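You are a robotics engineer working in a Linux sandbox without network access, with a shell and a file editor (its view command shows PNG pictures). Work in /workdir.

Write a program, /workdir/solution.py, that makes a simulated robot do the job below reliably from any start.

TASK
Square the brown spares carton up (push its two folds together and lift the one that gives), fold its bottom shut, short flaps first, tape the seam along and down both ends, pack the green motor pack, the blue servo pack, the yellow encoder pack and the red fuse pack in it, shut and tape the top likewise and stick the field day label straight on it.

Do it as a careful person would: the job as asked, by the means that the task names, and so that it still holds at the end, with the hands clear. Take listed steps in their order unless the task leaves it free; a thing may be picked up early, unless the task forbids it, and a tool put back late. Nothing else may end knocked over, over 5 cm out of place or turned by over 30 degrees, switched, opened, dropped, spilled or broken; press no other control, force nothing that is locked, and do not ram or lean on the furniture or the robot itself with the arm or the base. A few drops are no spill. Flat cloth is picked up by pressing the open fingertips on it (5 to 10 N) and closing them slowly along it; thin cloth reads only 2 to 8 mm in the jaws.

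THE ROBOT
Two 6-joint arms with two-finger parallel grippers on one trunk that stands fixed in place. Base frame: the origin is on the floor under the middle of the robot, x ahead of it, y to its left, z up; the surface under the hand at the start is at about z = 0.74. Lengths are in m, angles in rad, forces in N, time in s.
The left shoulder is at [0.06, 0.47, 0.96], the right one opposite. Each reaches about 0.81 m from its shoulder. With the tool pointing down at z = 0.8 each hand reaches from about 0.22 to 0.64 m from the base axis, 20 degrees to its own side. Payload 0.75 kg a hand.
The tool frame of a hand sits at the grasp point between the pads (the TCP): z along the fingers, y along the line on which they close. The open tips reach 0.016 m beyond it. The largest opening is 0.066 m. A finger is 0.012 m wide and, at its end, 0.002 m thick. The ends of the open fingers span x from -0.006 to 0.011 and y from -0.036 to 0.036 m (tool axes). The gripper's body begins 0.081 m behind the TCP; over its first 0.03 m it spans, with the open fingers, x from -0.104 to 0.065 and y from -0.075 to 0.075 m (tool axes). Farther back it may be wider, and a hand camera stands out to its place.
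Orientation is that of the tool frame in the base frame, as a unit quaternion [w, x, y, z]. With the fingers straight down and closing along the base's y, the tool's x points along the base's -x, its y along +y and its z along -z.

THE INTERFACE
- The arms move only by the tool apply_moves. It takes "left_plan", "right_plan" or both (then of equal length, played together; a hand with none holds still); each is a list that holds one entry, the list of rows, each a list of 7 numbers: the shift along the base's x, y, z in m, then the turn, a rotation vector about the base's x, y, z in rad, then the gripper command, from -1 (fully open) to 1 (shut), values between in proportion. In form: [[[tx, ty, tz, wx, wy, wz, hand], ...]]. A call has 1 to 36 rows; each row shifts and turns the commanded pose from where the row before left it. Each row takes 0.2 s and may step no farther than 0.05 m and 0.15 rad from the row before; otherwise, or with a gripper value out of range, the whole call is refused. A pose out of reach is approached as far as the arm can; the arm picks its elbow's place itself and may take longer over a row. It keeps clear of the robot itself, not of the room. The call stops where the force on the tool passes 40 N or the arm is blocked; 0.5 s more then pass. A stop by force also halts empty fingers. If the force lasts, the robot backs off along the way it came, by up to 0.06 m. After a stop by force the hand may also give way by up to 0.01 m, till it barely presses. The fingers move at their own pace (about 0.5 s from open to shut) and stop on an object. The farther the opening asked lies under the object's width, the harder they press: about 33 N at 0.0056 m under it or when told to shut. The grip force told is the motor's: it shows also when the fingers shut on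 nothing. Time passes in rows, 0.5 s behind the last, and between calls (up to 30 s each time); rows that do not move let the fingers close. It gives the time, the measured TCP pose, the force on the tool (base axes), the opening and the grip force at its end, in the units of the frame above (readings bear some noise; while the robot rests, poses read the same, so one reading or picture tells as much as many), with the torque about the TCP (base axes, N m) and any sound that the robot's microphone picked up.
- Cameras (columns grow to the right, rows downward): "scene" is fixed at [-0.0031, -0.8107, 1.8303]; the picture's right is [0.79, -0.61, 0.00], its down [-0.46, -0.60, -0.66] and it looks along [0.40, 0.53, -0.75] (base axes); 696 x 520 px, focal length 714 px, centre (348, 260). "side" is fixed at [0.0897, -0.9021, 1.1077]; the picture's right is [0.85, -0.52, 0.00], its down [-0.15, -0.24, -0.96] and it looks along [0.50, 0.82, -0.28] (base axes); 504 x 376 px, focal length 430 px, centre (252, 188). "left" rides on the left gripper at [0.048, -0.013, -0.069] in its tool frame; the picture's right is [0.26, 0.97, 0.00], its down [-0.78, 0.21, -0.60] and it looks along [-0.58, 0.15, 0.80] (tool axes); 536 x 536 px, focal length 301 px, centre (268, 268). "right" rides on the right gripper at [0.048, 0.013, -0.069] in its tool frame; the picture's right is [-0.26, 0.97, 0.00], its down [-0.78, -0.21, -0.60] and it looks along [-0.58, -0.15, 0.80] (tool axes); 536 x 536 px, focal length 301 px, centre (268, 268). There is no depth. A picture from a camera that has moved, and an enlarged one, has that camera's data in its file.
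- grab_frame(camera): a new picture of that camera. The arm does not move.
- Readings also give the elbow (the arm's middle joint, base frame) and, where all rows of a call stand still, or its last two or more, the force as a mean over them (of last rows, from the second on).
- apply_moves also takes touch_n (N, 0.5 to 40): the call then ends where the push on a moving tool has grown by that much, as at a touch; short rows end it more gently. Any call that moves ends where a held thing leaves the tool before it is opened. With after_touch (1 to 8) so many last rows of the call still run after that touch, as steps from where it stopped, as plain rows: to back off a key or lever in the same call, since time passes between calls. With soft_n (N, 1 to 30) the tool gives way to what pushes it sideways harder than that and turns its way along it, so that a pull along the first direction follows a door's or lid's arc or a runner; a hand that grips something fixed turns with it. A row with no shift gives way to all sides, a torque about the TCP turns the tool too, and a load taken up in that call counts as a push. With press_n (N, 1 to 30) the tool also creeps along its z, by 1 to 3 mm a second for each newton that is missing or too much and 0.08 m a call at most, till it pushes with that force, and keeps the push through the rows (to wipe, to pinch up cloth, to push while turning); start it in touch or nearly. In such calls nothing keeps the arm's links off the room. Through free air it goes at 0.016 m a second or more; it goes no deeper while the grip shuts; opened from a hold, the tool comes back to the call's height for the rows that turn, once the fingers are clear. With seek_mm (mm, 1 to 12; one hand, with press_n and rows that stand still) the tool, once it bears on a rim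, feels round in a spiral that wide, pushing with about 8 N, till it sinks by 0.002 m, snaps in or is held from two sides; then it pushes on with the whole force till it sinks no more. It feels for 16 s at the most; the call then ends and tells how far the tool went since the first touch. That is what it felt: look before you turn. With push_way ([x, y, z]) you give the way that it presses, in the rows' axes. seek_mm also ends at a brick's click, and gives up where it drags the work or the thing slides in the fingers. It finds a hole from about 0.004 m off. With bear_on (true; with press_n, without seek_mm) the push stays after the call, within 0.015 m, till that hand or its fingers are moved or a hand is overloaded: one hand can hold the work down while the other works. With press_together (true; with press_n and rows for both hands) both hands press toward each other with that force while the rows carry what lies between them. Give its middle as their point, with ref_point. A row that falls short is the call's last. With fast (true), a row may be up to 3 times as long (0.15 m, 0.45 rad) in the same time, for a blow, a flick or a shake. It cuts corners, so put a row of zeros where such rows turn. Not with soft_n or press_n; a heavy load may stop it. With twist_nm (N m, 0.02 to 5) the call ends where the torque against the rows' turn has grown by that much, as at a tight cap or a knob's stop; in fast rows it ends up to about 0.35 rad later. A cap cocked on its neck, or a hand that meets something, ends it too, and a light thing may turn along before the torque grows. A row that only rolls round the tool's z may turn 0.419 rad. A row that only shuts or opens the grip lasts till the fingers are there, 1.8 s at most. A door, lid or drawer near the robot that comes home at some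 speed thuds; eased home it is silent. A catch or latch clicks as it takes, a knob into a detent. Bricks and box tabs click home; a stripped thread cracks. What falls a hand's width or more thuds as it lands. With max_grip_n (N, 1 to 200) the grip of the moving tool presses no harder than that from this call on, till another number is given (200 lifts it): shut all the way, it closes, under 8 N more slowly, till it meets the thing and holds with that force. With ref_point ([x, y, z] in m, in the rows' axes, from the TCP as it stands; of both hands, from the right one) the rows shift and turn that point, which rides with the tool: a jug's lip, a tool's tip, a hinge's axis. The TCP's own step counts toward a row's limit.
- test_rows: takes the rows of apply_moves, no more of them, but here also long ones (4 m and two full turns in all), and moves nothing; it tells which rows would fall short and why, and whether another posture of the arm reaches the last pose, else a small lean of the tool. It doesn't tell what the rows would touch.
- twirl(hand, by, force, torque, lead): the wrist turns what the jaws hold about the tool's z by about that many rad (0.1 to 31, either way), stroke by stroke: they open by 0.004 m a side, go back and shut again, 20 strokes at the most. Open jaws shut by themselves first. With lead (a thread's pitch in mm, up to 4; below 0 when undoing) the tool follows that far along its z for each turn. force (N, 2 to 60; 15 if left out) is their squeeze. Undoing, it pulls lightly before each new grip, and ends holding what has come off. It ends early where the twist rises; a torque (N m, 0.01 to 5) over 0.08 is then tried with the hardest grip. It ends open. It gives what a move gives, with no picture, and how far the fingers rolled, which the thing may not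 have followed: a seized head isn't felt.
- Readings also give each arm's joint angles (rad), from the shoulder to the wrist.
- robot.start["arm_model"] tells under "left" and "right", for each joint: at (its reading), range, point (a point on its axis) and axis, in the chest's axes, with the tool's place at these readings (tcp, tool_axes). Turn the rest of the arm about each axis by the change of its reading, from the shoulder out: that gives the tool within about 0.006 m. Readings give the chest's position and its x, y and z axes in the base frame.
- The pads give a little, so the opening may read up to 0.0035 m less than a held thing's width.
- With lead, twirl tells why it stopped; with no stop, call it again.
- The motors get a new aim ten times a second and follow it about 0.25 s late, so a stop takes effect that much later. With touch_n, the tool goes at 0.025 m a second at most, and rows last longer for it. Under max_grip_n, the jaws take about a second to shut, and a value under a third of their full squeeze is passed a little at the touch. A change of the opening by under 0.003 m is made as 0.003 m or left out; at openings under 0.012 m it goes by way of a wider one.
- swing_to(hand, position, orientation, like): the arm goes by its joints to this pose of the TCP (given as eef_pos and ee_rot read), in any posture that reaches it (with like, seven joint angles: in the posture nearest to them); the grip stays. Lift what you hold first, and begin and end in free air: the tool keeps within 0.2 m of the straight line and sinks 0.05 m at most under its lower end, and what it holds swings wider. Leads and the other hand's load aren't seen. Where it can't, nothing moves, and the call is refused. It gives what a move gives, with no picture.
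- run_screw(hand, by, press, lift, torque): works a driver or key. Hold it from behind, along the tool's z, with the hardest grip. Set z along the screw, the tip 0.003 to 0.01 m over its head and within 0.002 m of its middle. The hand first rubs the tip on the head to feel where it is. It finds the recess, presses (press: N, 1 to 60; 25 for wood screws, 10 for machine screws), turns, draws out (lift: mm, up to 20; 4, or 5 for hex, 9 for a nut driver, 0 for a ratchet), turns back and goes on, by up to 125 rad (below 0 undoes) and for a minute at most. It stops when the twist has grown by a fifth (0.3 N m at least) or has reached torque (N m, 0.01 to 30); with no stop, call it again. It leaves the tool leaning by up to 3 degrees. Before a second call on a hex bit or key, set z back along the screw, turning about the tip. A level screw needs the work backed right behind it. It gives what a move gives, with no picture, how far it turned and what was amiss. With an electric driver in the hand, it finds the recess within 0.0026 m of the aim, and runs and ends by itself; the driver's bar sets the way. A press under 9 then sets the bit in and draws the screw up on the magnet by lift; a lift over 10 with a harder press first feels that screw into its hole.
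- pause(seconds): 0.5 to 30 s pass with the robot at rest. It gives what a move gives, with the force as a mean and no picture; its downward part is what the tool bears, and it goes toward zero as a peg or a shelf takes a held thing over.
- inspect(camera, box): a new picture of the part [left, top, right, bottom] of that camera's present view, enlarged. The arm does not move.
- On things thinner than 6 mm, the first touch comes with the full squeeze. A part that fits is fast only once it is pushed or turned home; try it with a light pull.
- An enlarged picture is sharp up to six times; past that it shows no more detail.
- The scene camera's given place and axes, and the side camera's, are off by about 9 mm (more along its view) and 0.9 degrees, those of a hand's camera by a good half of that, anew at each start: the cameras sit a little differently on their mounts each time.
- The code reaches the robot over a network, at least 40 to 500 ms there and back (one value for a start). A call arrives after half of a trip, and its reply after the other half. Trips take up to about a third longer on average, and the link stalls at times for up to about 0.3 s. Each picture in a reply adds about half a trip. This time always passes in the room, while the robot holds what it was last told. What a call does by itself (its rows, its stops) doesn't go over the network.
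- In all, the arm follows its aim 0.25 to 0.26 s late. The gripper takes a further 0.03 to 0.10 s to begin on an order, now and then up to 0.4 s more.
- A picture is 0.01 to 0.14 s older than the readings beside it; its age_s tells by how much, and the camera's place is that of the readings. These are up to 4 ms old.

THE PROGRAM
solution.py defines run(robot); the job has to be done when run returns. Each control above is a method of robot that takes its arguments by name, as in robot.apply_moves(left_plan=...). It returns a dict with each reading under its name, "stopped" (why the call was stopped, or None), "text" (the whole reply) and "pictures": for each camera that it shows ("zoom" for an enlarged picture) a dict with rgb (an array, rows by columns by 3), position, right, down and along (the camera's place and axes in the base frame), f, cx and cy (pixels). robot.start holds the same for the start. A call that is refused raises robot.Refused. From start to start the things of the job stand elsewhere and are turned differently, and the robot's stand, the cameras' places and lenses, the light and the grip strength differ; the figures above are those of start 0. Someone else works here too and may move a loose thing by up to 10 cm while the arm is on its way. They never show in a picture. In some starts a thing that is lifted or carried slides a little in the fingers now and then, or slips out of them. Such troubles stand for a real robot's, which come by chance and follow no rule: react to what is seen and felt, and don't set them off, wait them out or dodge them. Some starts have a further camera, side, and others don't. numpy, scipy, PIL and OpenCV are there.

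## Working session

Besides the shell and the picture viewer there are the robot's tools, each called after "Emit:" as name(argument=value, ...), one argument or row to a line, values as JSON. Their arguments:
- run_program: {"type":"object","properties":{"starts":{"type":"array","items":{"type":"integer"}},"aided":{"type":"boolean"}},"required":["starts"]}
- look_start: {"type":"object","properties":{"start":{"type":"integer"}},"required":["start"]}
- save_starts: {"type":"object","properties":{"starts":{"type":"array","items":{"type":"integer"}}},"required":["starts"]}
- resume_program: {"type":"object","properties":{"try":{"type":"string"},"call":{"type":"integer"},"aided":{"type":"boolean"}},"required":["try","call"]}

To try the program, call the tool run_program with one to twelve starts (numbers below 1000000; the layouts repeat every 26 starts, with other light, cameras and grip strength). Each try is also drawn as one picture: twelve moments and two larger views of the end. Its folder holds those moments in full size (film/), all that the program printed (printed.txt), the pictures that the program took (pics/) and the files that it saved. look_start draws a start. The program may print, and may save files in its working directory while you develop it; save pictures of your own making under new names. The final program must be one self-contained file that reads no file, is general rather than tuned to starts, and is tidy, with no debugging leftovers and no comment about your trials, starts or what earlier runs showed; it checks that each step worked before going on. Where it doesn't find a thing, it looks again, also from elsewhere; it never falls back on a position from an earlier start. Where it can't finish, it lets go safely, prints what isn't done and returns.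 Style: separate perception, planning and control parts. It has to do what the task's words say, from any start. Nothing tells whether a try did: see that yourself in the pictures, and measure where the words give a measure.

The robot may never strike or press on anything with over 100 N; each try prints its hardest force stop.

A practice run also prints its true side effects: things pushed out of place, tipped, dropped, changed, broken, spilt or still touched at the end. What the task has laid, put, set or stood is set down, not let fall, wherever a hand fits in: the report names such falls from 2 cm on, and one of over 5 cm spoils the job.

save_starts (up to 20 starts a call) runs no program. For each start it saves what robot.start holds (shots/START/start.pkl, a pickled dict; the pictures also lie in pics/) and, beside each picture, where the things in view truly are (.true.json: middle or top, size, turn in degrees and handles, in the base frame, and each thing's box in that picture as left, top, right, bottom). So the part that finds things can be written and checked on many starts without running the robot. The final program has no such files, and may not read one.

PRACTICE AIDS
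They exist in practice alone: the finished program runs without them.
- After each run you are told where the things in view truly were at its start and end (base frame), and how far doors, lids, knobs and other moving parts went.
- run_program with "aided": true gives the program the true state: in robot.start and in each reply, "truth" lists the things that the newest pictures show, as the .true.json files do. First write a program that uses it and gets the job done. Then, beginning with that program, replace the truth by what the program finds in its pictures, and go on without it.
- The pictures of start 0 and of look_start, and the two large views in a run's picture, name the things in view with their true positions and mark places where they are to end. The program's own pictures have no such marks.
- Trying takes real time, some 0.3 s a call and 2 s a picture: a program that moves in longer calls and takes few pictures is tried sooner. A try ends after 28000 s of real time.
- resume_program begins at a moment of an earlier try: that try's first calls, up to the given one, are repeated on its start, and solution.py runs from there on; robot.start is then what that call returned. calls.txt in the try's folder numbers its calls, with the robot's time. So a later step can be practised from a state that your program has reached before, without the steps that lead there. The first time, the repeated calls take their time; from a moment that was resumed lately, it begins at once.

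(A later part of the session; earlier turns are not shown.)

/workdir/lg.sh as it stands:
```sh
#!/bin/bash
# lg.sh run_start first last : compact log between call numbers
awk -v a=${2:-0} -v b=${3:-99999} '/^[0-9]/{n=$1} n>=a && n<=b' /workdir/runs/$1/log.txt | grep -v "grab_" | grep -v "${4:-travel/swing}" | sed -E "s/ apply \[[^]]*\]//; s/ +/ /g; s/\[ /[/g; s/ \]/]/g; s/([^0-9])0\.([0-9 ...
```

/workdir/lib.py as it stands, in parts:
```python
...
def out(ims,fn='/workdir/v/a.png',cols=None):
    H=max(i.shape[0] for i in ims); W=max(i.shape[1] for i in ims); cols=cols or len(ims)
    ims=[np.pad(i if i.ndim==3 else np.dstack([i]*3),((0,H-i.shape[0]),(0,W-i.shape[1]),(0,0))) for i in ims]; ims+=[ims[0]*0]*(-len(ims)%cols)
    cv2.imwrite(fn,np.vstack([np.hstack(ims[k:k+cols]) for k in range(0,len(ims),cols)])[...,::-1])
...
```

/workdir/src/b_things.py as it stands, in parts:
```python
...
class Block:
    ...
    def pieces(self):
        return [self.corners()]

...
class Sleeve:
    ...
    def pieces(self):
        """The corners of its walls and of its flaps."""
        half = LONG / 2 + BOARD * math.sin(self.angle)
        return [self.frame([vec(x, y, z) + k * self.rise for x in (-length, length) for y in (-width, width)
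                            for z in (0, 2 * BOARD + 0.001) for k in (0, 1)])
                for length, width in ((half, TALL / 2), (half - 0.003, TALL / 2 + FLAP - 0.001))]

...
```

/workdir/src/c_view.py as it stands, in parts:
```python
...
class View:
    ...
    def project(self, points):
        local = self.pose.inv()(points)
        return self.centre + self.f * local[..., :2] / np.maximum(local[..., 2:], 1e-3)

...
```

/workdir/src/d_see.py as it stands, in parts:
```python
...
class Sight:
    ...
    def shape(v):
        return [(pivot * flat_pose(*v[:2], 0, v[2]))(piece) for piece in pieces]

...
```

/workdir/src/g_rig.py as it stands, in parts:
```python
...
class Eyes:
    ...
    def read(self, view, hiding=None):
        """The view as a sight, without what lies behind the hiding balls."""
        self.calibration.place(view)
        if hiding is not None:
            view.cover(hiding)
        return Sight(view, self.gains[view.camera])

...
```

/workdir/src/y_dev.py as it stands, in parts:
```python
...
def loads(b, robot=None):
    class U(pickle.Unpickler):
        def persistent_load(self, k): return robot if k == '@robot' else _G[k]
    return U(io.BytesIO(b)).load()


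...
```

```bash
cd /workdir && ./lg.sh 061_start0 95 152; echo; ./lg.sh 061_start8 150 262 | grep -v "find_pack\|lower\|take"
```

```text
96 135s begin/travel/set_jaws |l p[.348 -.025 .865] e[-1 -1 -2] f[2 -6 -2] g66
# find_pack green block(.370 -.041 -34.3) h.040 .1s 
99 137s park/take/reach |l p[.362 -.035 .811] e[0 0 2] f[-3 5 1] g66
100 138s take/reach/settle |l p[.362 -.035 .809] e[0 0 0] f[-4 6 0] g66
101 139s make_room/park/take |l p[.369 -.04 .78] e[0 0 0] f[-3 5 2] g66
102 141s park/take/set_jaws |l p[.37 -.041 .781] e[2 -1 1] f[-2 4 1] g42
103 142s make_room/park/take |l p[.348 -.024 .859] e[-1 2 -7] f[3 -6 -2] g42
105 147s put/lower/reach |l p[.429 .365 .808] e[-1 2 -1] f[-3 2 -1] g42
106 148s lower/reach/settle |l p[.431 .361 .808] e[0 -2 -1] f[0 0 -3] g42
107 148s lower/reach/settle |l p[.428 .365 .807] e[-2 2 -1] f[3 -1 -4] g42
108 150s park/put/lower |l p[.437 .363 .782] e[-1 3 2] f[-9 3 12] g42
109 150s park/put/lower |l p[.439 .363 .783] e[1 2 3] f[-2 0 -2] g42
110 151s put/lower/set_jaws |l p[.441 .362 .784] e[3 1 4] f[-2 0 -2] g52
111 153s park/put/lower |l p[.414 .368 .865] e[0 1 -1] f[4 -2 -1] g52
# find_pack green block(.441 .362 -15.5) h.040 .2s 
114 157s begin/travel/set_jaws |l p[.485 .002 .856] e[-2 -3 0] f[-4 4 0] g60
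# find_pack blue block(.534 -.048 -87.9) h.034 .1s 
117 159s begin/travel/set_jaws |l p[.484 .005 .834] e[0 0 -1] f[2 -2 -3] g66
118 160s park/take/reach |l p[.512 -.026 .795] e[0 0 2] f[-4 4 1] g66
119 161s take/reach/settle |l p[.514 -.027 .794] e[1 -1 2] f[-4 5 1] g66
120 162s take/reach/settle |l p[.512 -.024 .79] e[-1 2 -3] f[2 -2 0] g66
121 163s make_room/park/take |l p[.528 -.041 .778] e[2 0 7] f[-4 6 5] g66
122 164s park/take/set_jaws |l p[.531 -.042 .782] e[5 -1 11] f[-3 4 6] g40
123 165s park/take/set_jaws |l p[.529 -.043 .777] e[2 -2 6] f[-1 2 4] g66
# TROUBLE the jaws missed the blue pack
124 169s attempt/recover/withdraw |l p[.515 -.031 1.02] e[-2 -1 -7] f[-2 3 -2] g66
125 171s attempt/recover/withdraw |r p[.362 -.341 1.151] e[1 0 -1] f[-3 0 -2] g66
# find_pack blue block(.547 -.057 -87.9) h.034 .1s 
# find_pack blue block(.549 -.058 -86.8) h.034 .1s 
131 176s park/take/reach |l p[.527 -.036 .796] e[1 1 4] f[-5 5 2] g66
132 177s take/reach/settle |l p[.528 -.039 .794] e[2 -2 2] f[-2 3 2] g66
133 178s take/reach/settle |l p[.525 -.035 .787] e[-2 2 -5] f[4 -5 -2] g66
134 179s make_room/park/take |l p[.542 -.052 .775] e[1 1 4] f[-6 7 6] g66
135 180s park/take/set_jaws |l p[.544 -.051 .775] e[3 2 4] f[-5 6 7] g52
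136 182s make_room/park/take |l p[.497 -.007 .831] e[-1 0 -5] f[4 -5 -3] g48
# REFUSED swing_to it found no way there; nothing moved
138 186s attempt/recover/withdraw |l p[.47 .018 1.023] e[-2 -1 -5] f[1 -1 -3] g48
139 187s attempt/recover/withdraw |r p[.362 -.342 1.176] e[0 0 -1] f[-4 0 -3] g66
141 190s put/lower/reach |l p[.526 -.036 .793] e[-1 1 1] f[-5 5 0] g48
142 192s set_down/put/lower |l p[.543 -.055 .781] e[2 -2 10] f[-7 7 8] g48
143 193s set_down/put/lower |l p[.545 -.055 .782] e[3 -2 11] f[-1 0 -1] g48
144 194s put/lower/set_jaws |l p[.544 -.055 .782] e[3 -3 11] f[-3 4 0] g55
145 195s set_down/put/lower |l p[.499 -.006 .832] e[0 0 -4] f[5 -4 -2] g55
# find_pack blue block(.550 -.066 -65.9) h.034 .1s 
148 198s begin/travel/set_jaws |l p[.498 -.017 .839] e[1 0 3] f[-2 3 1] g66
# find_pack blue block(.553 -.069 -67.5) h.034 .1s 
150 201s attempt/recover/withdraw |l p[.485 -.006 1.025] e[0 -1 -3] f[1 -1 -3] g66
151 203s attempt/recover/withdraw |r p[.361 -.344 1.201] e[0 0 -2] f[-4 -1 -4] g66

150 274s dev_run/attempt/make_room |r p[.421 -.259 .854] e[0 0 -1] f[0 1 -3] g30
152 279s begin/travel/set_jaws |l p[.304 -.034 .934] e[-3 -4 1] f[-1 1 -2] g66
155 283s begin/travel/set_jaws |r p[.265 -.349 1.008] e[-2 0 0] f[2 1 1] g66
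# find_sleeve sleeve(.349 -.251 -8.9) 2 .1s TRUE in [.342, -.293, .818] y-8.0 tNone bb=0 bt=0 bw=178 fb=0 ft=0 lb=0 lt=0 lw=2
158 294s begin/travel/set_jaws |l p[.272 -.133 .859] e[-3 -1 4] f[-3 9 0] g30
160 298s begin/travel/set_jaws |r p[.573 -.391 .858] e[3 1 3] f[-5 0 0] g30
164 301s dev_run/attempt/make_room |l p[.273 -.133 .781] e[-2 -1 4] f[0 -2 1] g30 |r p[.571 -.392 .779] e[0 0 2] f[2 0 2] g30
165 305s dev_run/attempt/make_room |l p[.354 -.07 .765] e[12 9 0] f[-6 7 18] g30 |r p[.496 -.441 .769] e[-2 -1 4] f[9 1 15] g30
166 308s dev_run/attempt/make_room |l p[.34 -.08 .854] e[-2 -1 -1] f[2 -4 -2] g30 |r p[.498 -.439 .854] e[0 1 -1] f[0 0 -2] g30
168 311s begin/travel/set_jaws |l p[.307 -.03 .931] e[0 0 -1] f[2 -5 -1] g66
171 315s begin/travel/set_jaws |r p[.265 -.351 1.009] e[-2 -2 0] f[3 2 1] g66
# find_sleeve sleeve(.365 -.215 -36.2) 2 .1s TRUE in [.336, -.249, .819] y-35.0 tNone bb=0 bw=178 fb=0 ft=0 lb=0 lt=0 lw=2 rb=0
174 325s begin/travel/set_jaws |l p[.353 -.076 .859] e[1 -1 4] f[-1 0 0] g30
176 329s begin/travel/set_jaws |r p[.498 -.44 .856] e[0 0 1] f[-3 0 0] g30
180 333s dev_run/attempt/make_room |l p[.354 -.076 .782] e[1 0 5] f[1 -1 2] g30 |r p[.498 -.441 .778] e[0 0 1] f[1 0 1] g30
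181 337s dev_run/attempt/make_room |l p[.42 -.037 .766] e[10 6 1] f[-3 0 13] g30 |r p[.39 -.433 .769] e[-1 2 4] f[8 2 17] g30
182 339s dev_run/attempt/make_room |l p[.407 -.043 .853] e[-3 0 -2] f[1 -1 -2] g30 |r p[.392 -.436 .854] e[1 -1 -1] f[1 0 -3] g30
184 342s begin/travel/set_jaws |l p[.303 -.04 .972] e[-3 2 -1] f[3 -5 0] g66
187 346s begin/travel/set_jaws |r p[.252 -.337 1.011] e[-1 2 2] f[2 0 -1] g66
# find_sleeve sleeve(.368 -.172 -61.4) 2 .1s TRUE in [.326, -.192, .819] y-61.0 tNone bb=0 bw=178 fb=0 ft=0 lb=0 lt=0 lw=2 rb=0
190 354s begin/travel/set_jaws |l p[.322 -.092 .858] e[-1 -1 3] f[-2 4 0] g30
192 359s begin/travel/set_jaws |r p[.579 -.331 .857] e[3 1 1] f[-3 0 1] g30
196 362s dev_run/attempt/make_room |l p[.323 -.091 .781] e[0 0 4] f[0 -1 1] g30 |r p[.575 -.332 .779] e[0 0 1] f[0 0 2] g30
197 367s dev_run/attempt/make_room |l p[.338 -.042 .766] e[13 12 1] f[6 -9 11] g30 |r p[.457 -.373 .769] e[-3 2 4] f[7 3 15] g30
198 370s dev_run/attempt/make_room |l p[.324 -.055 .852] e[-1 -1 -3] f[0 1 -3] g30 |r p[.46 -.373 .855] e[0 2 -1] f[1 2 -3] g30
200 373s begin/travel/set_jaws |l p[.257 -.017 .973] e[-1 0 0] f[2 -4 -1] g66
203 377s begin/travel/set_jaws |r p[.207 -.338 1.009] e[-1 0 1] f[2 1 0] g66
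# find_sleeve sleeve(.339 -.140 -87.9) 2 .2s TRUE in [.293, -.141, .818] y-87.0 tNone bb=0 bw=178 fb=0 ft=0 lb=0 lt=0 lw=2 rb=0 rw=2
# STEP 2 squaring the carton up 204
# find_sleeve sleeve(.339 -.140 -87.9) 2 .1s TRUE in [.293, -.141, .818] y-87.0 tNone bb=0 bw=178 fb=0 ft=0 lb=0 lt=0 lw=2 rb=0 rw=2
210 389s begin/travel/set_jaws |l p[.337 .004 .852] e[1 2 0] f[-1 1 1] g0
212 393s begin/travel/set_jaws |r p[.354 -.432 .852] e[2 -1 0] f[-1 0 2] g0
216 397s attempt/square/raise_walls |l p[.338 .004 .769] e[2 1 2] f[-2 3 2] g0 |r p[.352 -.432 .768] e[0 -1 0] f[-1 0 2] g0
217 398s attempt/square/raise_walls |l p[.336 .006 .753] e[0 3 1] f[-2 7 16] g0 |r p[.352 -.434 .753] e[0 -2 1] f[-7 -2 22] g0
218 400s square/raise_walls/reach |r p[.35 -.425 .759] e[-2 0 -1] f[1 -1 -4] g0
219 401s raise_walls/reach/settle |r p[.354 -.424 .761] e[2 1 1] f[0 0 -4] g0
220 402s raise_walls/reach/settle |r p[.35 -.424 .759] e[-2 1 0] f[2 -1 -3] g0
221 403s attempt/square/raise_walls STOP=stopped in row 3 (left hand): the force on the tool passed its limit at 40 N ;  |l p[.337 .002 .757] e[1 22 4] f[1 -1 0] g0 |r p[.349 -.423 .759] e[4 -167 -149
# TROUBLE stopped in row 3 (left hand): the force on the tool passed its limit at 40 N ; 
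222 408s attempt/recover/withdraw |l p[.339 .018 1.034] e[3 0 5] f[0 0 -2] g0
223 413s attempt/recover/withdraw |r p[.354 -.441 1.032] e[4 -2 3] f[0 -1 -2] g0
225 417s begin/travel/set_jaws |l p[.26 -.013 .981] e[2 -2 7] f[-2 5 -2] g66
228 422s begin/travel/set_jaws |r p[.214 -.335 1.012] e[3 -1 4] f[2 2 2] g66
# find_sleeve sleeve(.339 -.140 -87.9) 2 .1s TRUE in [.293, -.141, .818] y-87.0 tNone bb=0 bw=178 fb=0 ft=0 lb=0 lt=0 lw=2 rb=0 rw=2
231 428s begin/travel/set_jaws |l p[.34 .002 .857] e[4 0 5] f[-1 1 1] g0
233 432s begin/travel/set_jaws |r p[.356 -.433 .855] e[4 -1 3] f[-1 -1 1] g0
237 436s attempt/square/raise_walls |l p[.341 .004 .774] e[4 2 6] f[0 3 2] g0 |r p[.355 -.434 .771] e[3 -1 3] f[-2 0 2] g0
238 437s attempt/square/raise_walls |l p[.338 .008 .753] e[2 6 1] f[-2 4 10] g0 |r p[.355 -.435 .754] e[2 -2 1] f[-6 0 14] g0
239 439s square/raise_walls/reach |r p[.353 -.426 .762] e[1 -1 2] f[2 -1 -4] g0
240 440s raise_walls/reach/settle |r p[.353 -.426 .761] e[0 0 0] f[-1 0 3] g0
241 441s attempt/square/raise_walls STOP=stopped in row 3 (left hand): the force on the tool passed its limit at 40 N ;  |l p[.34 .002 .756] e[3 22 3] f[1 0 -1] g0 |r p[.353 -.42 .763] e[6 -163 -146] 
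# TROUBLE stopped in row 3 (left hand): the force on the tool passed its limit at 40 N ; 
242 446s attempt/recover/withdraw |l p[.342 .017 1.035] e[3 -1 6] f[-2 0 -3] g0
243 451s attempt/recover/withdraw |r p[.357 -.438 1.032] e[4 -2 2] f[0 0 -2] g0
245 455s begin/travel/set_jaws |l p[.261 -.014 .982] e[3 -1 8] f[-2 5 -1] g66
248 460s begin/travel/set_jaws |r p[.214 -.336 1.01] e[3 -2 2] f[2 2 2] g66
# find_sleeve sleeve(.339 -.141 -87.9) 2 .1s TRUE in [.293, -.141, .818] y-87.0 tNone bb=0 bw=178 fb=0 ft=0 lb=0 lt=0 lw=2 rb=0 rw=2
251 466s begin/travel/set_jaws |l p[.341 .003 .859] e[5 1 7] f[0 -1 1] g0
253 470s begin/travel/set_jaws |r p[.356 -.436 .854] e[4 -3 2] f[0 0 1] g0
257 473s attempt/square/raise_walls |l p[.341 .002 .777] e[5 1 9] f[-2 3 2] g0 |r p[.355 -.435 .769] e[3 -2 2] f[-2 1 2] g0
258 475s attempt/square/raise_walls |l p[.338 .007 .753] e[2 6 1] f[-2 4 8] g0 |r p[.355 -.437 .754] e[3 -4 1] f[-7 -3 19] g0
259 476s square/raise_walls/reach |r p[.353 -.427 .761] e[1 -1 1] f[2 -1 -4] g0
260 477s raise_walls/reach/settle |r p[.352 -.426 .761] e[0 0 1] f[2 -1 -4] g0
261 479s attempt/square/raise_walls STOP=stopped in row 3 (left hand): the force on the tool passed its limit at 40 N ;  |l p[.34 0. .757] e[3 21 4] f[1 -1 1] g0 |r p[.351 -.421 .761] e[6 -164 -147] f
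# TROUBLE stopped in row 3 (left hand): the force on the tool passed its limit at 40 N ; 
262 484s attempt/recover/withdraw |l p[.342 .016 1.034] e[3 0 5] f[0 0 -2] g0
```

```bash
cd /workdir && cat exp/e13.py exp/e15.py exp/e17.py | cut -c1-330; grep -n "def fold_pose\|def sq\|def square" -A8 src_exp/y_dev_old.py | head -40
```

```text
def run(robot):
    tap,rig=begin(robot,'021:80'); tip=vec(0,0,0.016); dry=robot.start.get('dry')
    B=body(tap); e=B.R[:,0]; ang=lambda: tap.truth['carton right wall']['now']
    def st(tag):
        print(tag,(B.inv()(rig.read('right')(tip))*1000).round(),rig.force('right').round(),ang(),tap.truth['carton inside']['top'],tap.truth['carton inside']['yaw'],tap.n)
    RR=rig.aim['right'].R; print(rig.aim['right'](tip),B.inv()(rig.aim['right'](tip)))
    def Rr(th,dr=0,dx=0):
        t=rad(th); return at(RR,tip,B((0.104+dx+(0.15+dr)*math.cos(t),0,0.005+(0.15+dr)*math.sin(t))))
    rig.go({'right':rig.aim['right'].shifted(-Z*0.014-e*0.006)},speed=0.03); st('press')
    a=rig.aim['left']; rig.go({'left':[a.shifted(-e*0.02+Z*0.03),a.shifted(-e*0.16+Z*0.12)]}); st('left away')
    for top in (148,160,170):
        t0=93 if dry or top==148 else ang()
        if top>148:
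            B=B if dry else body(tap)
            if t0<65: break
            rig.go({'right':[Rr(t0,0.03,-0.01),Rr(t0,-0.008,-0.01)]},speed=0.06); st('on')
        dx=0 if top==148 else -0.01
        rig.go({'right':[Rr(t,-0.012,dx) for t in np.linspace(t0,top,6)[1:]]},speed=0.06); st(top)
        snap(tap,'th%d'%top,'side',B((0.0,0,0.07)),0.45)
        rig.go({'right':[Rr(t,-0.012,dx) for t in np.linspace(top,90,6)[1:]]},speed=0.06); st('back')
        rig.go({'right':Rr(90,0.03,dx)},speed=0.06); st('free'); tap.pause(seconds=2); st('2s')
def run(robot):
    tap,rig=begin(robot,'024:99'); dry=robot.start.get('dry'); tip=vec(0.0025,0,0.016)
    B=body(tap); e=B.R[:,0]; f=B.R[:,1]; c=B((0,0,0.079))
    sg={'left':-1,'right':1}
    def grip(s,c,R,out,F=0):
        pitch=rad(15)*max(0,R[2,2])
        P=at(R@axes_zx(-sg[s]*e-Z*math.tan(pitch),-Z),tip,c+R@(sg[s]*e*(0.1135+out)))
        return rig.leaning(s,P,-sg[s]*F*(R@e)) if F else P
    I=np.eye(3)
    rig.jaws={'left':-0.2,'right':-0.2}
    rig.go({s:rig.aim[s].shifted(Z*(1.0-rig.aim[s].p[2])) for s in SIDES})
    rig.swing({s:grip(s,c+Z*0.14,I,0.03) for s in SIDES}); print([rig.joints(s) for s in SIDES])
    rig.go({s:grip(s,c,I,0.03) for s in SIDES}); show(rig)
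    rig.go({s:[grip(s,c,I,0.003),grip(s,c,I,0,7)] for s in SIDES},speed=0.05); show(rig); cstate(tap)
    snap(tap,'clamp')
    c2=vec(0.43,-0.15,0.74+0.126)
    Rk=lambda k: turn(Z,(rad(-90)-B.yaw)*k)@turn(e,-rad(90)*k)
    rig.go({s:[grip(s,c+Z*0.07,I,0,7)]+[grip(s,(c+Z*0.07)*(1-k)+(c2+Z*0.03)*k,Rk(k),0,7) for k in np.linspace(0,1,7)[1:]] for s in SIDES},speed=0.08,spin=0.5); show(rig); cstate(tap)
    snap(tap,'turned')
    rig.go({s:grip(s,c2-Z*0.004,Rk(1),0,7) for s in SIDES},speed=0.04); show(rig); cstate(tap)
    rig.go({s:grip(s,c2-Z*0.004,Rk(1),0.03) for s in SIDES},speed=0.05); show(rig); cstate(tap)
    rig.go({s:grip(s,c2+Z*0.17,Rk(1),0.04) for s in SIDES}); print([rig.joints(s) for s in SIDES])
    snap(tap,'stand'); snap(tap,'stand','side'); print(tap.n)
    for k,t in tap.truth.items():
        if k.startswith('carton'): print(k,{a:b for a,b in t.items() if a in('centre','pivot','now','axis','top','yaw','tilt')})
def run(robot):
    tap,rig=begin(robot,'034:151'); tip=vec(0.0025,0,0.016)
    B=box(tap); ex,ey=B.R[:,0],B.R[:,1]; sg={'left':1,'right':-1}; H=0.177
    def st(tag):
        tap.grab_frame(camera='scene'); show(rig,tag); print('   ',flaps(tap,'bottom'),tap.truth['carton inside']['top'],tap.truth['carton inside']['yaw'],tap.truth['carton left wall']['now'],tap.n)
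    def tilted(s,tilt):
        k=sg[s]; return axes_zx(-k*ey*math.sin(tilt)-Z*math.cos(tilt),k*ey*math.cos(tilt)-Z*math.sin(tilt))
    def long(s,th,r=0.058,dz=0,F=0):
        t=rad(th); k=-sg[s]; R=tilted(s,rad(57 if s=='left' else 35))
        return at(R,tip,B((k*(0.077-r*math.sin(t)+0.010*math.cos(t)),0,H+r*math.cos(t)+0.006*math.sin(t)+dz))).pushing(F*(-k*ex*math.cos(t)-Z*math.sin(t)))
    rig.go({s:rig[s].aim.shifted(Z*0.09+ey*sg[s]*0.05) for s in SIDES},jaws={s:0.0 for s in SIDES})
    rig.go({s:long(s,-22,dz=0.06) for s in SIDES}); print([rig[s].q for s in SIDES]); show(rig)
    rig.go({s:long(s,-18) for s in SIDES}); st('at'); snap(tap,'at','scene',B((0,0,0.2)),0.6)
    a=-18
    for b in (20,45,70,90):
        rig.go({s:[long(s,t,F=6*min(1,max(0,t/53))) for t in np.linspace(a,b,4)[1:]] for s in SIDES},speed=0.05); st(str(b)); a=b
        if b==45 and tap.truth['carton front bottom flap']['now']<25 and not robot.start.get('dry'): return
        if b in (45,90): snap(tap,'long%d'%b,'scene',B((0,0,0.2)),0.6)
    rig.go({s:long(s,90,F=9) for s in SIDES}); st('press'); rig.pause(2)
    rig.go({'left':[long('left',70),long('left',40),long('left',40,dz=0.04)]},speed=0.08); st('free'); snap(tap,'free','side',B((0,0,0.2)),0.6)
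    R=tilted('left',rad(55)); P=lambda x,z: at(R,tip,B((x,0.04,H+z)))
    rig.go({'left':P(-0.018,0.09)},jaws={'left':0.066})
    rig.go({'left':[P(-0.018,0.03),P(0,0.006).pushing(-Z*15)]},speed=0.05); st('hold')
    rig.go({'right':long('right',90,dz=0.05)},speed=0.08); st('alone')
    snap(tap,'hold','scene',B((0,0,0.2)),0.6); snap(tap,'hold','side',B((0,0,0.2)),0.6)
```

```bash
cd /workdir && cat exp/e12.py exp/e11.py | cut -c1-330; for r in 021 020; do cat runs/${r}_start*/printed.txt | cut -c1-200 | head -40; done
```

```text
def run(robot):
    tap,rig=begin(robot,'017:70'); tip=vec(0,0,0.016); dry=robot.start.get('dry')
    B=body(tap); e=B.R[:,0]; ang=lambda: tap.truth['carton left wall']['now']
    def st(tag):
        print(tag,(B.inv()(rig.read('left')(tip))*1000).round(),(B.inv()(rig.read('right')(tip))*1000).round(),rig.force('left').round(),rig.force('right').round(),ang(),tap.truth['carton inside']['top'],tap.n)
    RL=rig.aim['left'].R; RR=rig.aim['right'].R
    def L(F): return rig.leaning('left',at(RL,tip,B((-0.110,0,-0.004))),e*F-Z*7)
    def Rr(th,F,dz=0):
        t=rad(th); R=turn(B.R[:,1],-rad(min(th,60)*0.3))@RR
        return rig.leaning('right',at(R,tip,B((0.106+0.15*math.cos(t),0,0.003+0.15*math.sin(t)+dz))),-e*F)
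    rig.go({'right':rig.aim['right'].shifted(Z*0.006)},speed=0.03); st('up')
    rig.go({'left':L(4),'right':Rr(2,3)},speed=0.04); st('touch')
    rig.go({'left':L(14),'right':Rr(2,14)},speed=0.04); st('push')
    for th,F in ((8,14),(15,10),(30,6),(50,4),(70,3),(90,3)):
        rig.go({'left':L(F),'right':Rr(th,F)},speed=0.05); st(th)
        if th in (30,90): snap(tap,'th%d'%th,'side',B((0.08,0,0.07)),0.45)
    a=rig.aim['right']
    rig.go({'right':a.shifted(e*0.08)},speed=0.06); st('free'); tap.pause(seconds=3); st('3s'); snap(tap,'free','side',B((0.08,0,0.07)),0.45)
def run(robot):
    tap,rig=begin(robot,'017:70'); tip=vec(0,0,0.016); dry=robot.start.get('dry')
    B=body(tap); e=B.R[:,0]; ang=lambda: tap.truth['carton left wall']['now']
    def st(tag):
        print(tag,(B.inv()(rig.read('left')(tip))*1000).round(),(B.inv()(rig.read('right')(tip))*1000).round(),rig.force('left').round(),rig.force('right').round(),ang(),tap.truth['carton inside']['top'],tap.n)
    def push(F,l,r,n=8):
        o=tap.apply_moves(left_plan=[[list(np.array(l)/n)+[0,0,0,1]]*n],right_plan=[[list(np.array(r)/n)+[0,0,0,1]]*n],press_together=True,press_n=F); rig.note(o)
        st('%d %s'%(F,r)); 
        if o['stopped']: print(o['stopped'])
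    rig.go({'right':rig.aim['right'].shifted(Z*0.008)},speed=0.03); st('up')
    push(8,(0,0,0),(0,0,0),12)
    snap(tap,'push','side',B((0.255,0,0.01)),0.05)
    push(12,(-0.008,0,0),(-0.004,0,0.004))
    push(12,(0,0,0),(0,0,0.012))
    snap(tap,'push','side',B((0.255,0,0.015)),0.05)
    for F in (16,20,20):
        push(F,(-0.011,0,0),(-0.006,0,0.006))
        if ang()>4: break
    snap(tap,'push','side',B((0.25,0,0.02)),0.08); snap(tap,'push','scene',B((-0.11,0,0.01)),0.15)
up [-127.   -5.   -4.] [276.  -1.   6.] [-7.  6. 10.] [-2.  1. -1.] 2.0 [0.397, -0.036, 0.818] 71
touch [-122.   -2.   -1.] [258.  -3.   5.] [ 2. -0.  0.] [-0. -0.  0.] 2.0 [0.397, -0.034, 0.818] 72
push [-113.   -5.   -3.] [251.  -6.   8.] [-13.  25.  27.] [  1. -12.  -0.] 2.6 [0.399, -0.031, 0.818] 73
8 [-112.   -5.   -4.] [250.  -2.  25.] [-11.  24.  25.] [  3. -12.  -2.] 9.3 [0.4, -0.032, 0.818] 74
15 [-112.   -5.   -4.] [249.  -2.  41.] [-9. 20. 25.] [ 4. -8. -3.] 10.7 [0.401, -0.03, 0.822] 75
30 [-112.   -5.   -4.] [246.   0.  71.] [-10.  14.  30.] [-0. -8. -2.] 10.7 [0.401, -0.023, 0.831] 76
50 [-111.   -0.   -4.] [206.   2. 112.] [-4.  8. 25.] [-0. -3. -1.] 48.9 [0.401, -0.033, 0.818] 78
70 [-111.   -0.   -4.] [158.   2. 143.] [-3.  7. 24.] [-3. -4. -1.] 71.3 [0.4, -0.034, 0.82] 79
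90 [-111.   -0.   -4.] [105.   1. 155.] [-4.  6. 25.] [-3. -4.  0.] 91.6 [0.399, -0.033, 0.822] 80
free [-111.   -0.   -4.] [179.  -0. 148.] [-4.  7. 26.] [ 4.  2. -1.] 32.8 [0.399, -0.034, 0.818] 82
3s [-111.   -0.   -4.] [179.  -0. 148.] [-4.  7. 26.] [ 4.  2. -1.] 32.7 [0.399, -0.034, 0.818] 83
up [-127.   -5.   -4.] [276.  -1.   6.] [-7.  6. 10.] [ 1.  1. -2.] 2.0 [0.397, -0.036, 0.818] 71
8 (0, 0, 0) [-113.    6.   -4.] [254.  -2.   7.] [-4.  8.  9.] [-2. -1. -0.] 2.0 [0.397, -0.035, 0.819] 72
12 (-0.004, 0, 0.004) [-109.   12.   -4.] [255.   4.   6.] [-4. 12. 11.] [ 3. -9. -0.] 2.0 [0.402, -0.037, 0.819] 74
12 (0, 0, 0.012) [-107.   15.   -4.] [256.   8.  17.] [-5. 16. 11.] [  3. -11.  -3.] 6.2 [0.405, -0.038, 0.819] 75
16 (-0.006, 0, 0.006) [-105.   17.   -4.] [256.   6.  22.] [-1. 16. 11.] [  4. -15.  -3.] 8.2 [0.406, -0.039, 0.819] 77
```

```bash
cd /workdir && ls runs/061_start0/f_1* ; grep "find_pack blue" runs/061_start0/log.txt; cat > t25.py <<'E'
exec(open('lib.py').read())
import sys
ims=[]
for fn in sys.argv[1:]:
    f,=glob.glob('runs/%s/f_%03d_*.pkl'%(fn.split(':')[0],int(fn.split(':')[1])))[-1:]
    V,a,r=loads(open(f,'rb').read())
    for v,g in V:
        im=(255*(v.rgb/255.)**0.75).astype(np.uint8)
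        if r is not None:
            for p in r.pieces():
                cv2.polylines(im,[cv2.convexHull(v.project(p).round().astype(np.int32))],True,(255,0,255),1)
        cv2.putText(im,fn.split(':')[1]+v.camera,(5,20),0,0.7,(255,255,0),2); ims.append(cv2.resize(im,(int(im.shape[1]*400/im.shape[0]),400),interpolation=cv2.INTER_AREA))
out(ims,cols=min(len(ims),4))
E
python3 t25.py 061_start0:115 061_start0:127 061_start0:129 061_start0:146
```

```text
runs/061_start0/f_112_find_pack.pkl
runs/061_start0/f_115_find_pack.pkl
runs/061_start0/f_127_find_pack.pkl
runs/061_start0/f_129_find_pack.pkl
runs/061_start0/f_146_find_pack.pkl
runs/061_start0/f_149_find_pack.pkl
# find_pack blue block(0.519 -0.034 -90.5) h0.034 0.5s 
# find_pack blue block(0.517 -0.033 22.0) h0.034 0.1s 
# find_pack blue block(0.528 -0.051 94.5) h0.034 0.1s 
# find_pack blue block(0.522 -0.047 93.5) h0.046 0.1s 
# find_pack blue block(0.534 -0.048 -87.9) h0.034 0.1s 
# find_pack blue block(0.547 -0.057 -87.9) h0.034 0.1s 
# find_pack blue block(0.549 -0.058 -86.8) h0.034 0.1s 
# find_pack blue block(0.550 -0.066 -65.9) h0.034 0.1s 
# find_pack blue block(0.553 -0.069 -67.5) h0.034 0.1s 
```

```bash
cd /workdir && ./lg.sh 061_start0 46 95 "travel/swing\|settle" | cut -c1-130; ls runs/061_start0/f_0*; python3 t25.py $(ls runs/061_start0/f_0[4-9]*pack.pkl | sed -E 's/.*f_0*([0-9]+)_.*/061_start0:\1/') 061_start0:115
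```

```text
47 swing {'hand': 'left'} 52s calibrate/take_over/jump |l p[.451 .578 1.059] e[1 -1 -1] f[1 0 1] g66
48 swing {'hand': 'right'} 53s calibrate/take_over/jump |r p[.361 -.338 1.08] e[1 2 0] f[0 0 2] g66
# find_pack green block(.372 -.039 -34.8) h.040 .7s 
# find_pack blue block(.519 -.034 -90.5) h.034 .5s 
# find_pack yellow block(.453 .186 -13.9) h.038 .4s 
# find_pack red block(.368 .070 -14.7) h.024 .7s 
# find_flat_carton sleeve(.528 -.204 -83.6) 2 .4s TRUE in [.482, -.208, .818] y-84.0 tNone bb=0 bt=0 bw=178 fb=0 lb=0 lw=2 rb=0 rt
# find_gun (.550 -.586 1.6) .3s 
# find_feeder (.584 .075 -1.1) .5s 
# STEP 1 making room 48
50 70s begin/travel/set_jaws |l p[.379 .065 .856] e[-1 -2 2] f[-2 2 0] g49
# find_pack red block(.367 .072 -14.7) h.024 .1s 
53 72s park/take/reach |l p[.372 .07 .797] e[1 -1 3] f[1 -1 1] g49
56 75s make_room/park/take |l p[.367 .071 .766] e[0 -1 2] f[1 0 1] g49
57 75s park/take/set_jaws |l p[.367 .071 .765] e[0 -1 1] f[1 -2 7] g37
58 77s make_room/park/take |l p[.378 .07 .85] e[-1 2 -3] f[0 0 -3] g37
61 87s put/lower/reach |l p[.377 .284 .792] e[0 2 -2] f[-2 0 0] g37
64 90s park/put/lower |l p[.379 .281 .766] e[-1 1 2] f[-4 2 5] g37
65 91s park/put/lower |l p[.38 .279 .767] e[0 -1 3] f[0 0 -3] g37
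66 92s put/lower/set_jaws |l p[.38 .278 .767] e[0 -2 3] f[0 0 -2] g47
67 93s park/put/lower |l p[.37 .285 .854] e[0 -1 0] f[0 0 -3] g47
# find_pack red block(.380 .278 -31.1) h.024 .1s 
70 97s begin/travel/set_jaws |l p[.485 .005 .852] e[-1 -2 2] f[-3 5 2] g66
# find_pack blue block(.517 -.033 22.0) h.034 .1s 
73 102s park/take/reach |l p[.499 -.02 .801] e[-1 0 2] f[-3 7 1] g66
76 105s make_room/park/take |l p[.514 -.029 .778] e[2 -1 5] f[-6 7 6] g66
77 106s park/take/set_jaws |l p[.517 -.029 .782] e[5 -1 9] f[-4 4 5] g41
78 107s park/take/set_jaws |l p[.516 -.028 .778] e[4 0 5] f[1 -2 4] g66
# TROUBLE the jaws missed the blue pack
# TROUBLE a move of the left arm is out of reach
79 111s attempt/recover/withdraw |l p[.478 .008 1.028] e[-1 -1 -3] f[1 -1 -2] g66
80 113s attempt/recover/withdraw |r p[.36 -.339 1.101] e[0 1 0] f[-3 0 -2] g66
# find_pack blue block(.528 -.051 94.5) h.034 .1s 
# find_pack blue block(.522 -.047 93.5) h.046 .1s 
86 120s begin/travel/set_jaws |l p[.485 .006 .851] e[-3 1 -4] f[3 -4 -2] g60
87 121s park/take/reach |l p[.505 -.026 .81] e[-2 0 2] f[-5 5 0] g60
90 124s make_room/park/take |l p[.517 -.041 .786] e[0 0 2] f[-6 6 0] g60
91 125s park/take/set_jaws |l p[.517 -.042 .787] e[0 -1 3] f[-5 6 1] g26
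92 126s park/take/set_jaws |l p[.518 -.042 .787] e[2 -1 3] f[1 0 1] g60
# TROUBLE the jaws missed the blue pack
93 130s attempt/recover/withdraw |l p[.51 -.028 1.033] e[0 1 3] f[-6 6 -2] g60
94 131s attempt/recover/withdraw |r p[.361 -.34 1.125] e[0 0 -2] f[-3 -2 -2] g66
runs/061_start0/f_051_find_pack.pkl
runs/061_start0/f_068_find_pack.pkl
runs/061_start0/f_071_find_pack.pkl
runs/061_start0/f_082_find_pack.pkl
runs/061_start0/f_084_find_pack.pkl
runs/061_start0/f_097_find_pack.pkl
```

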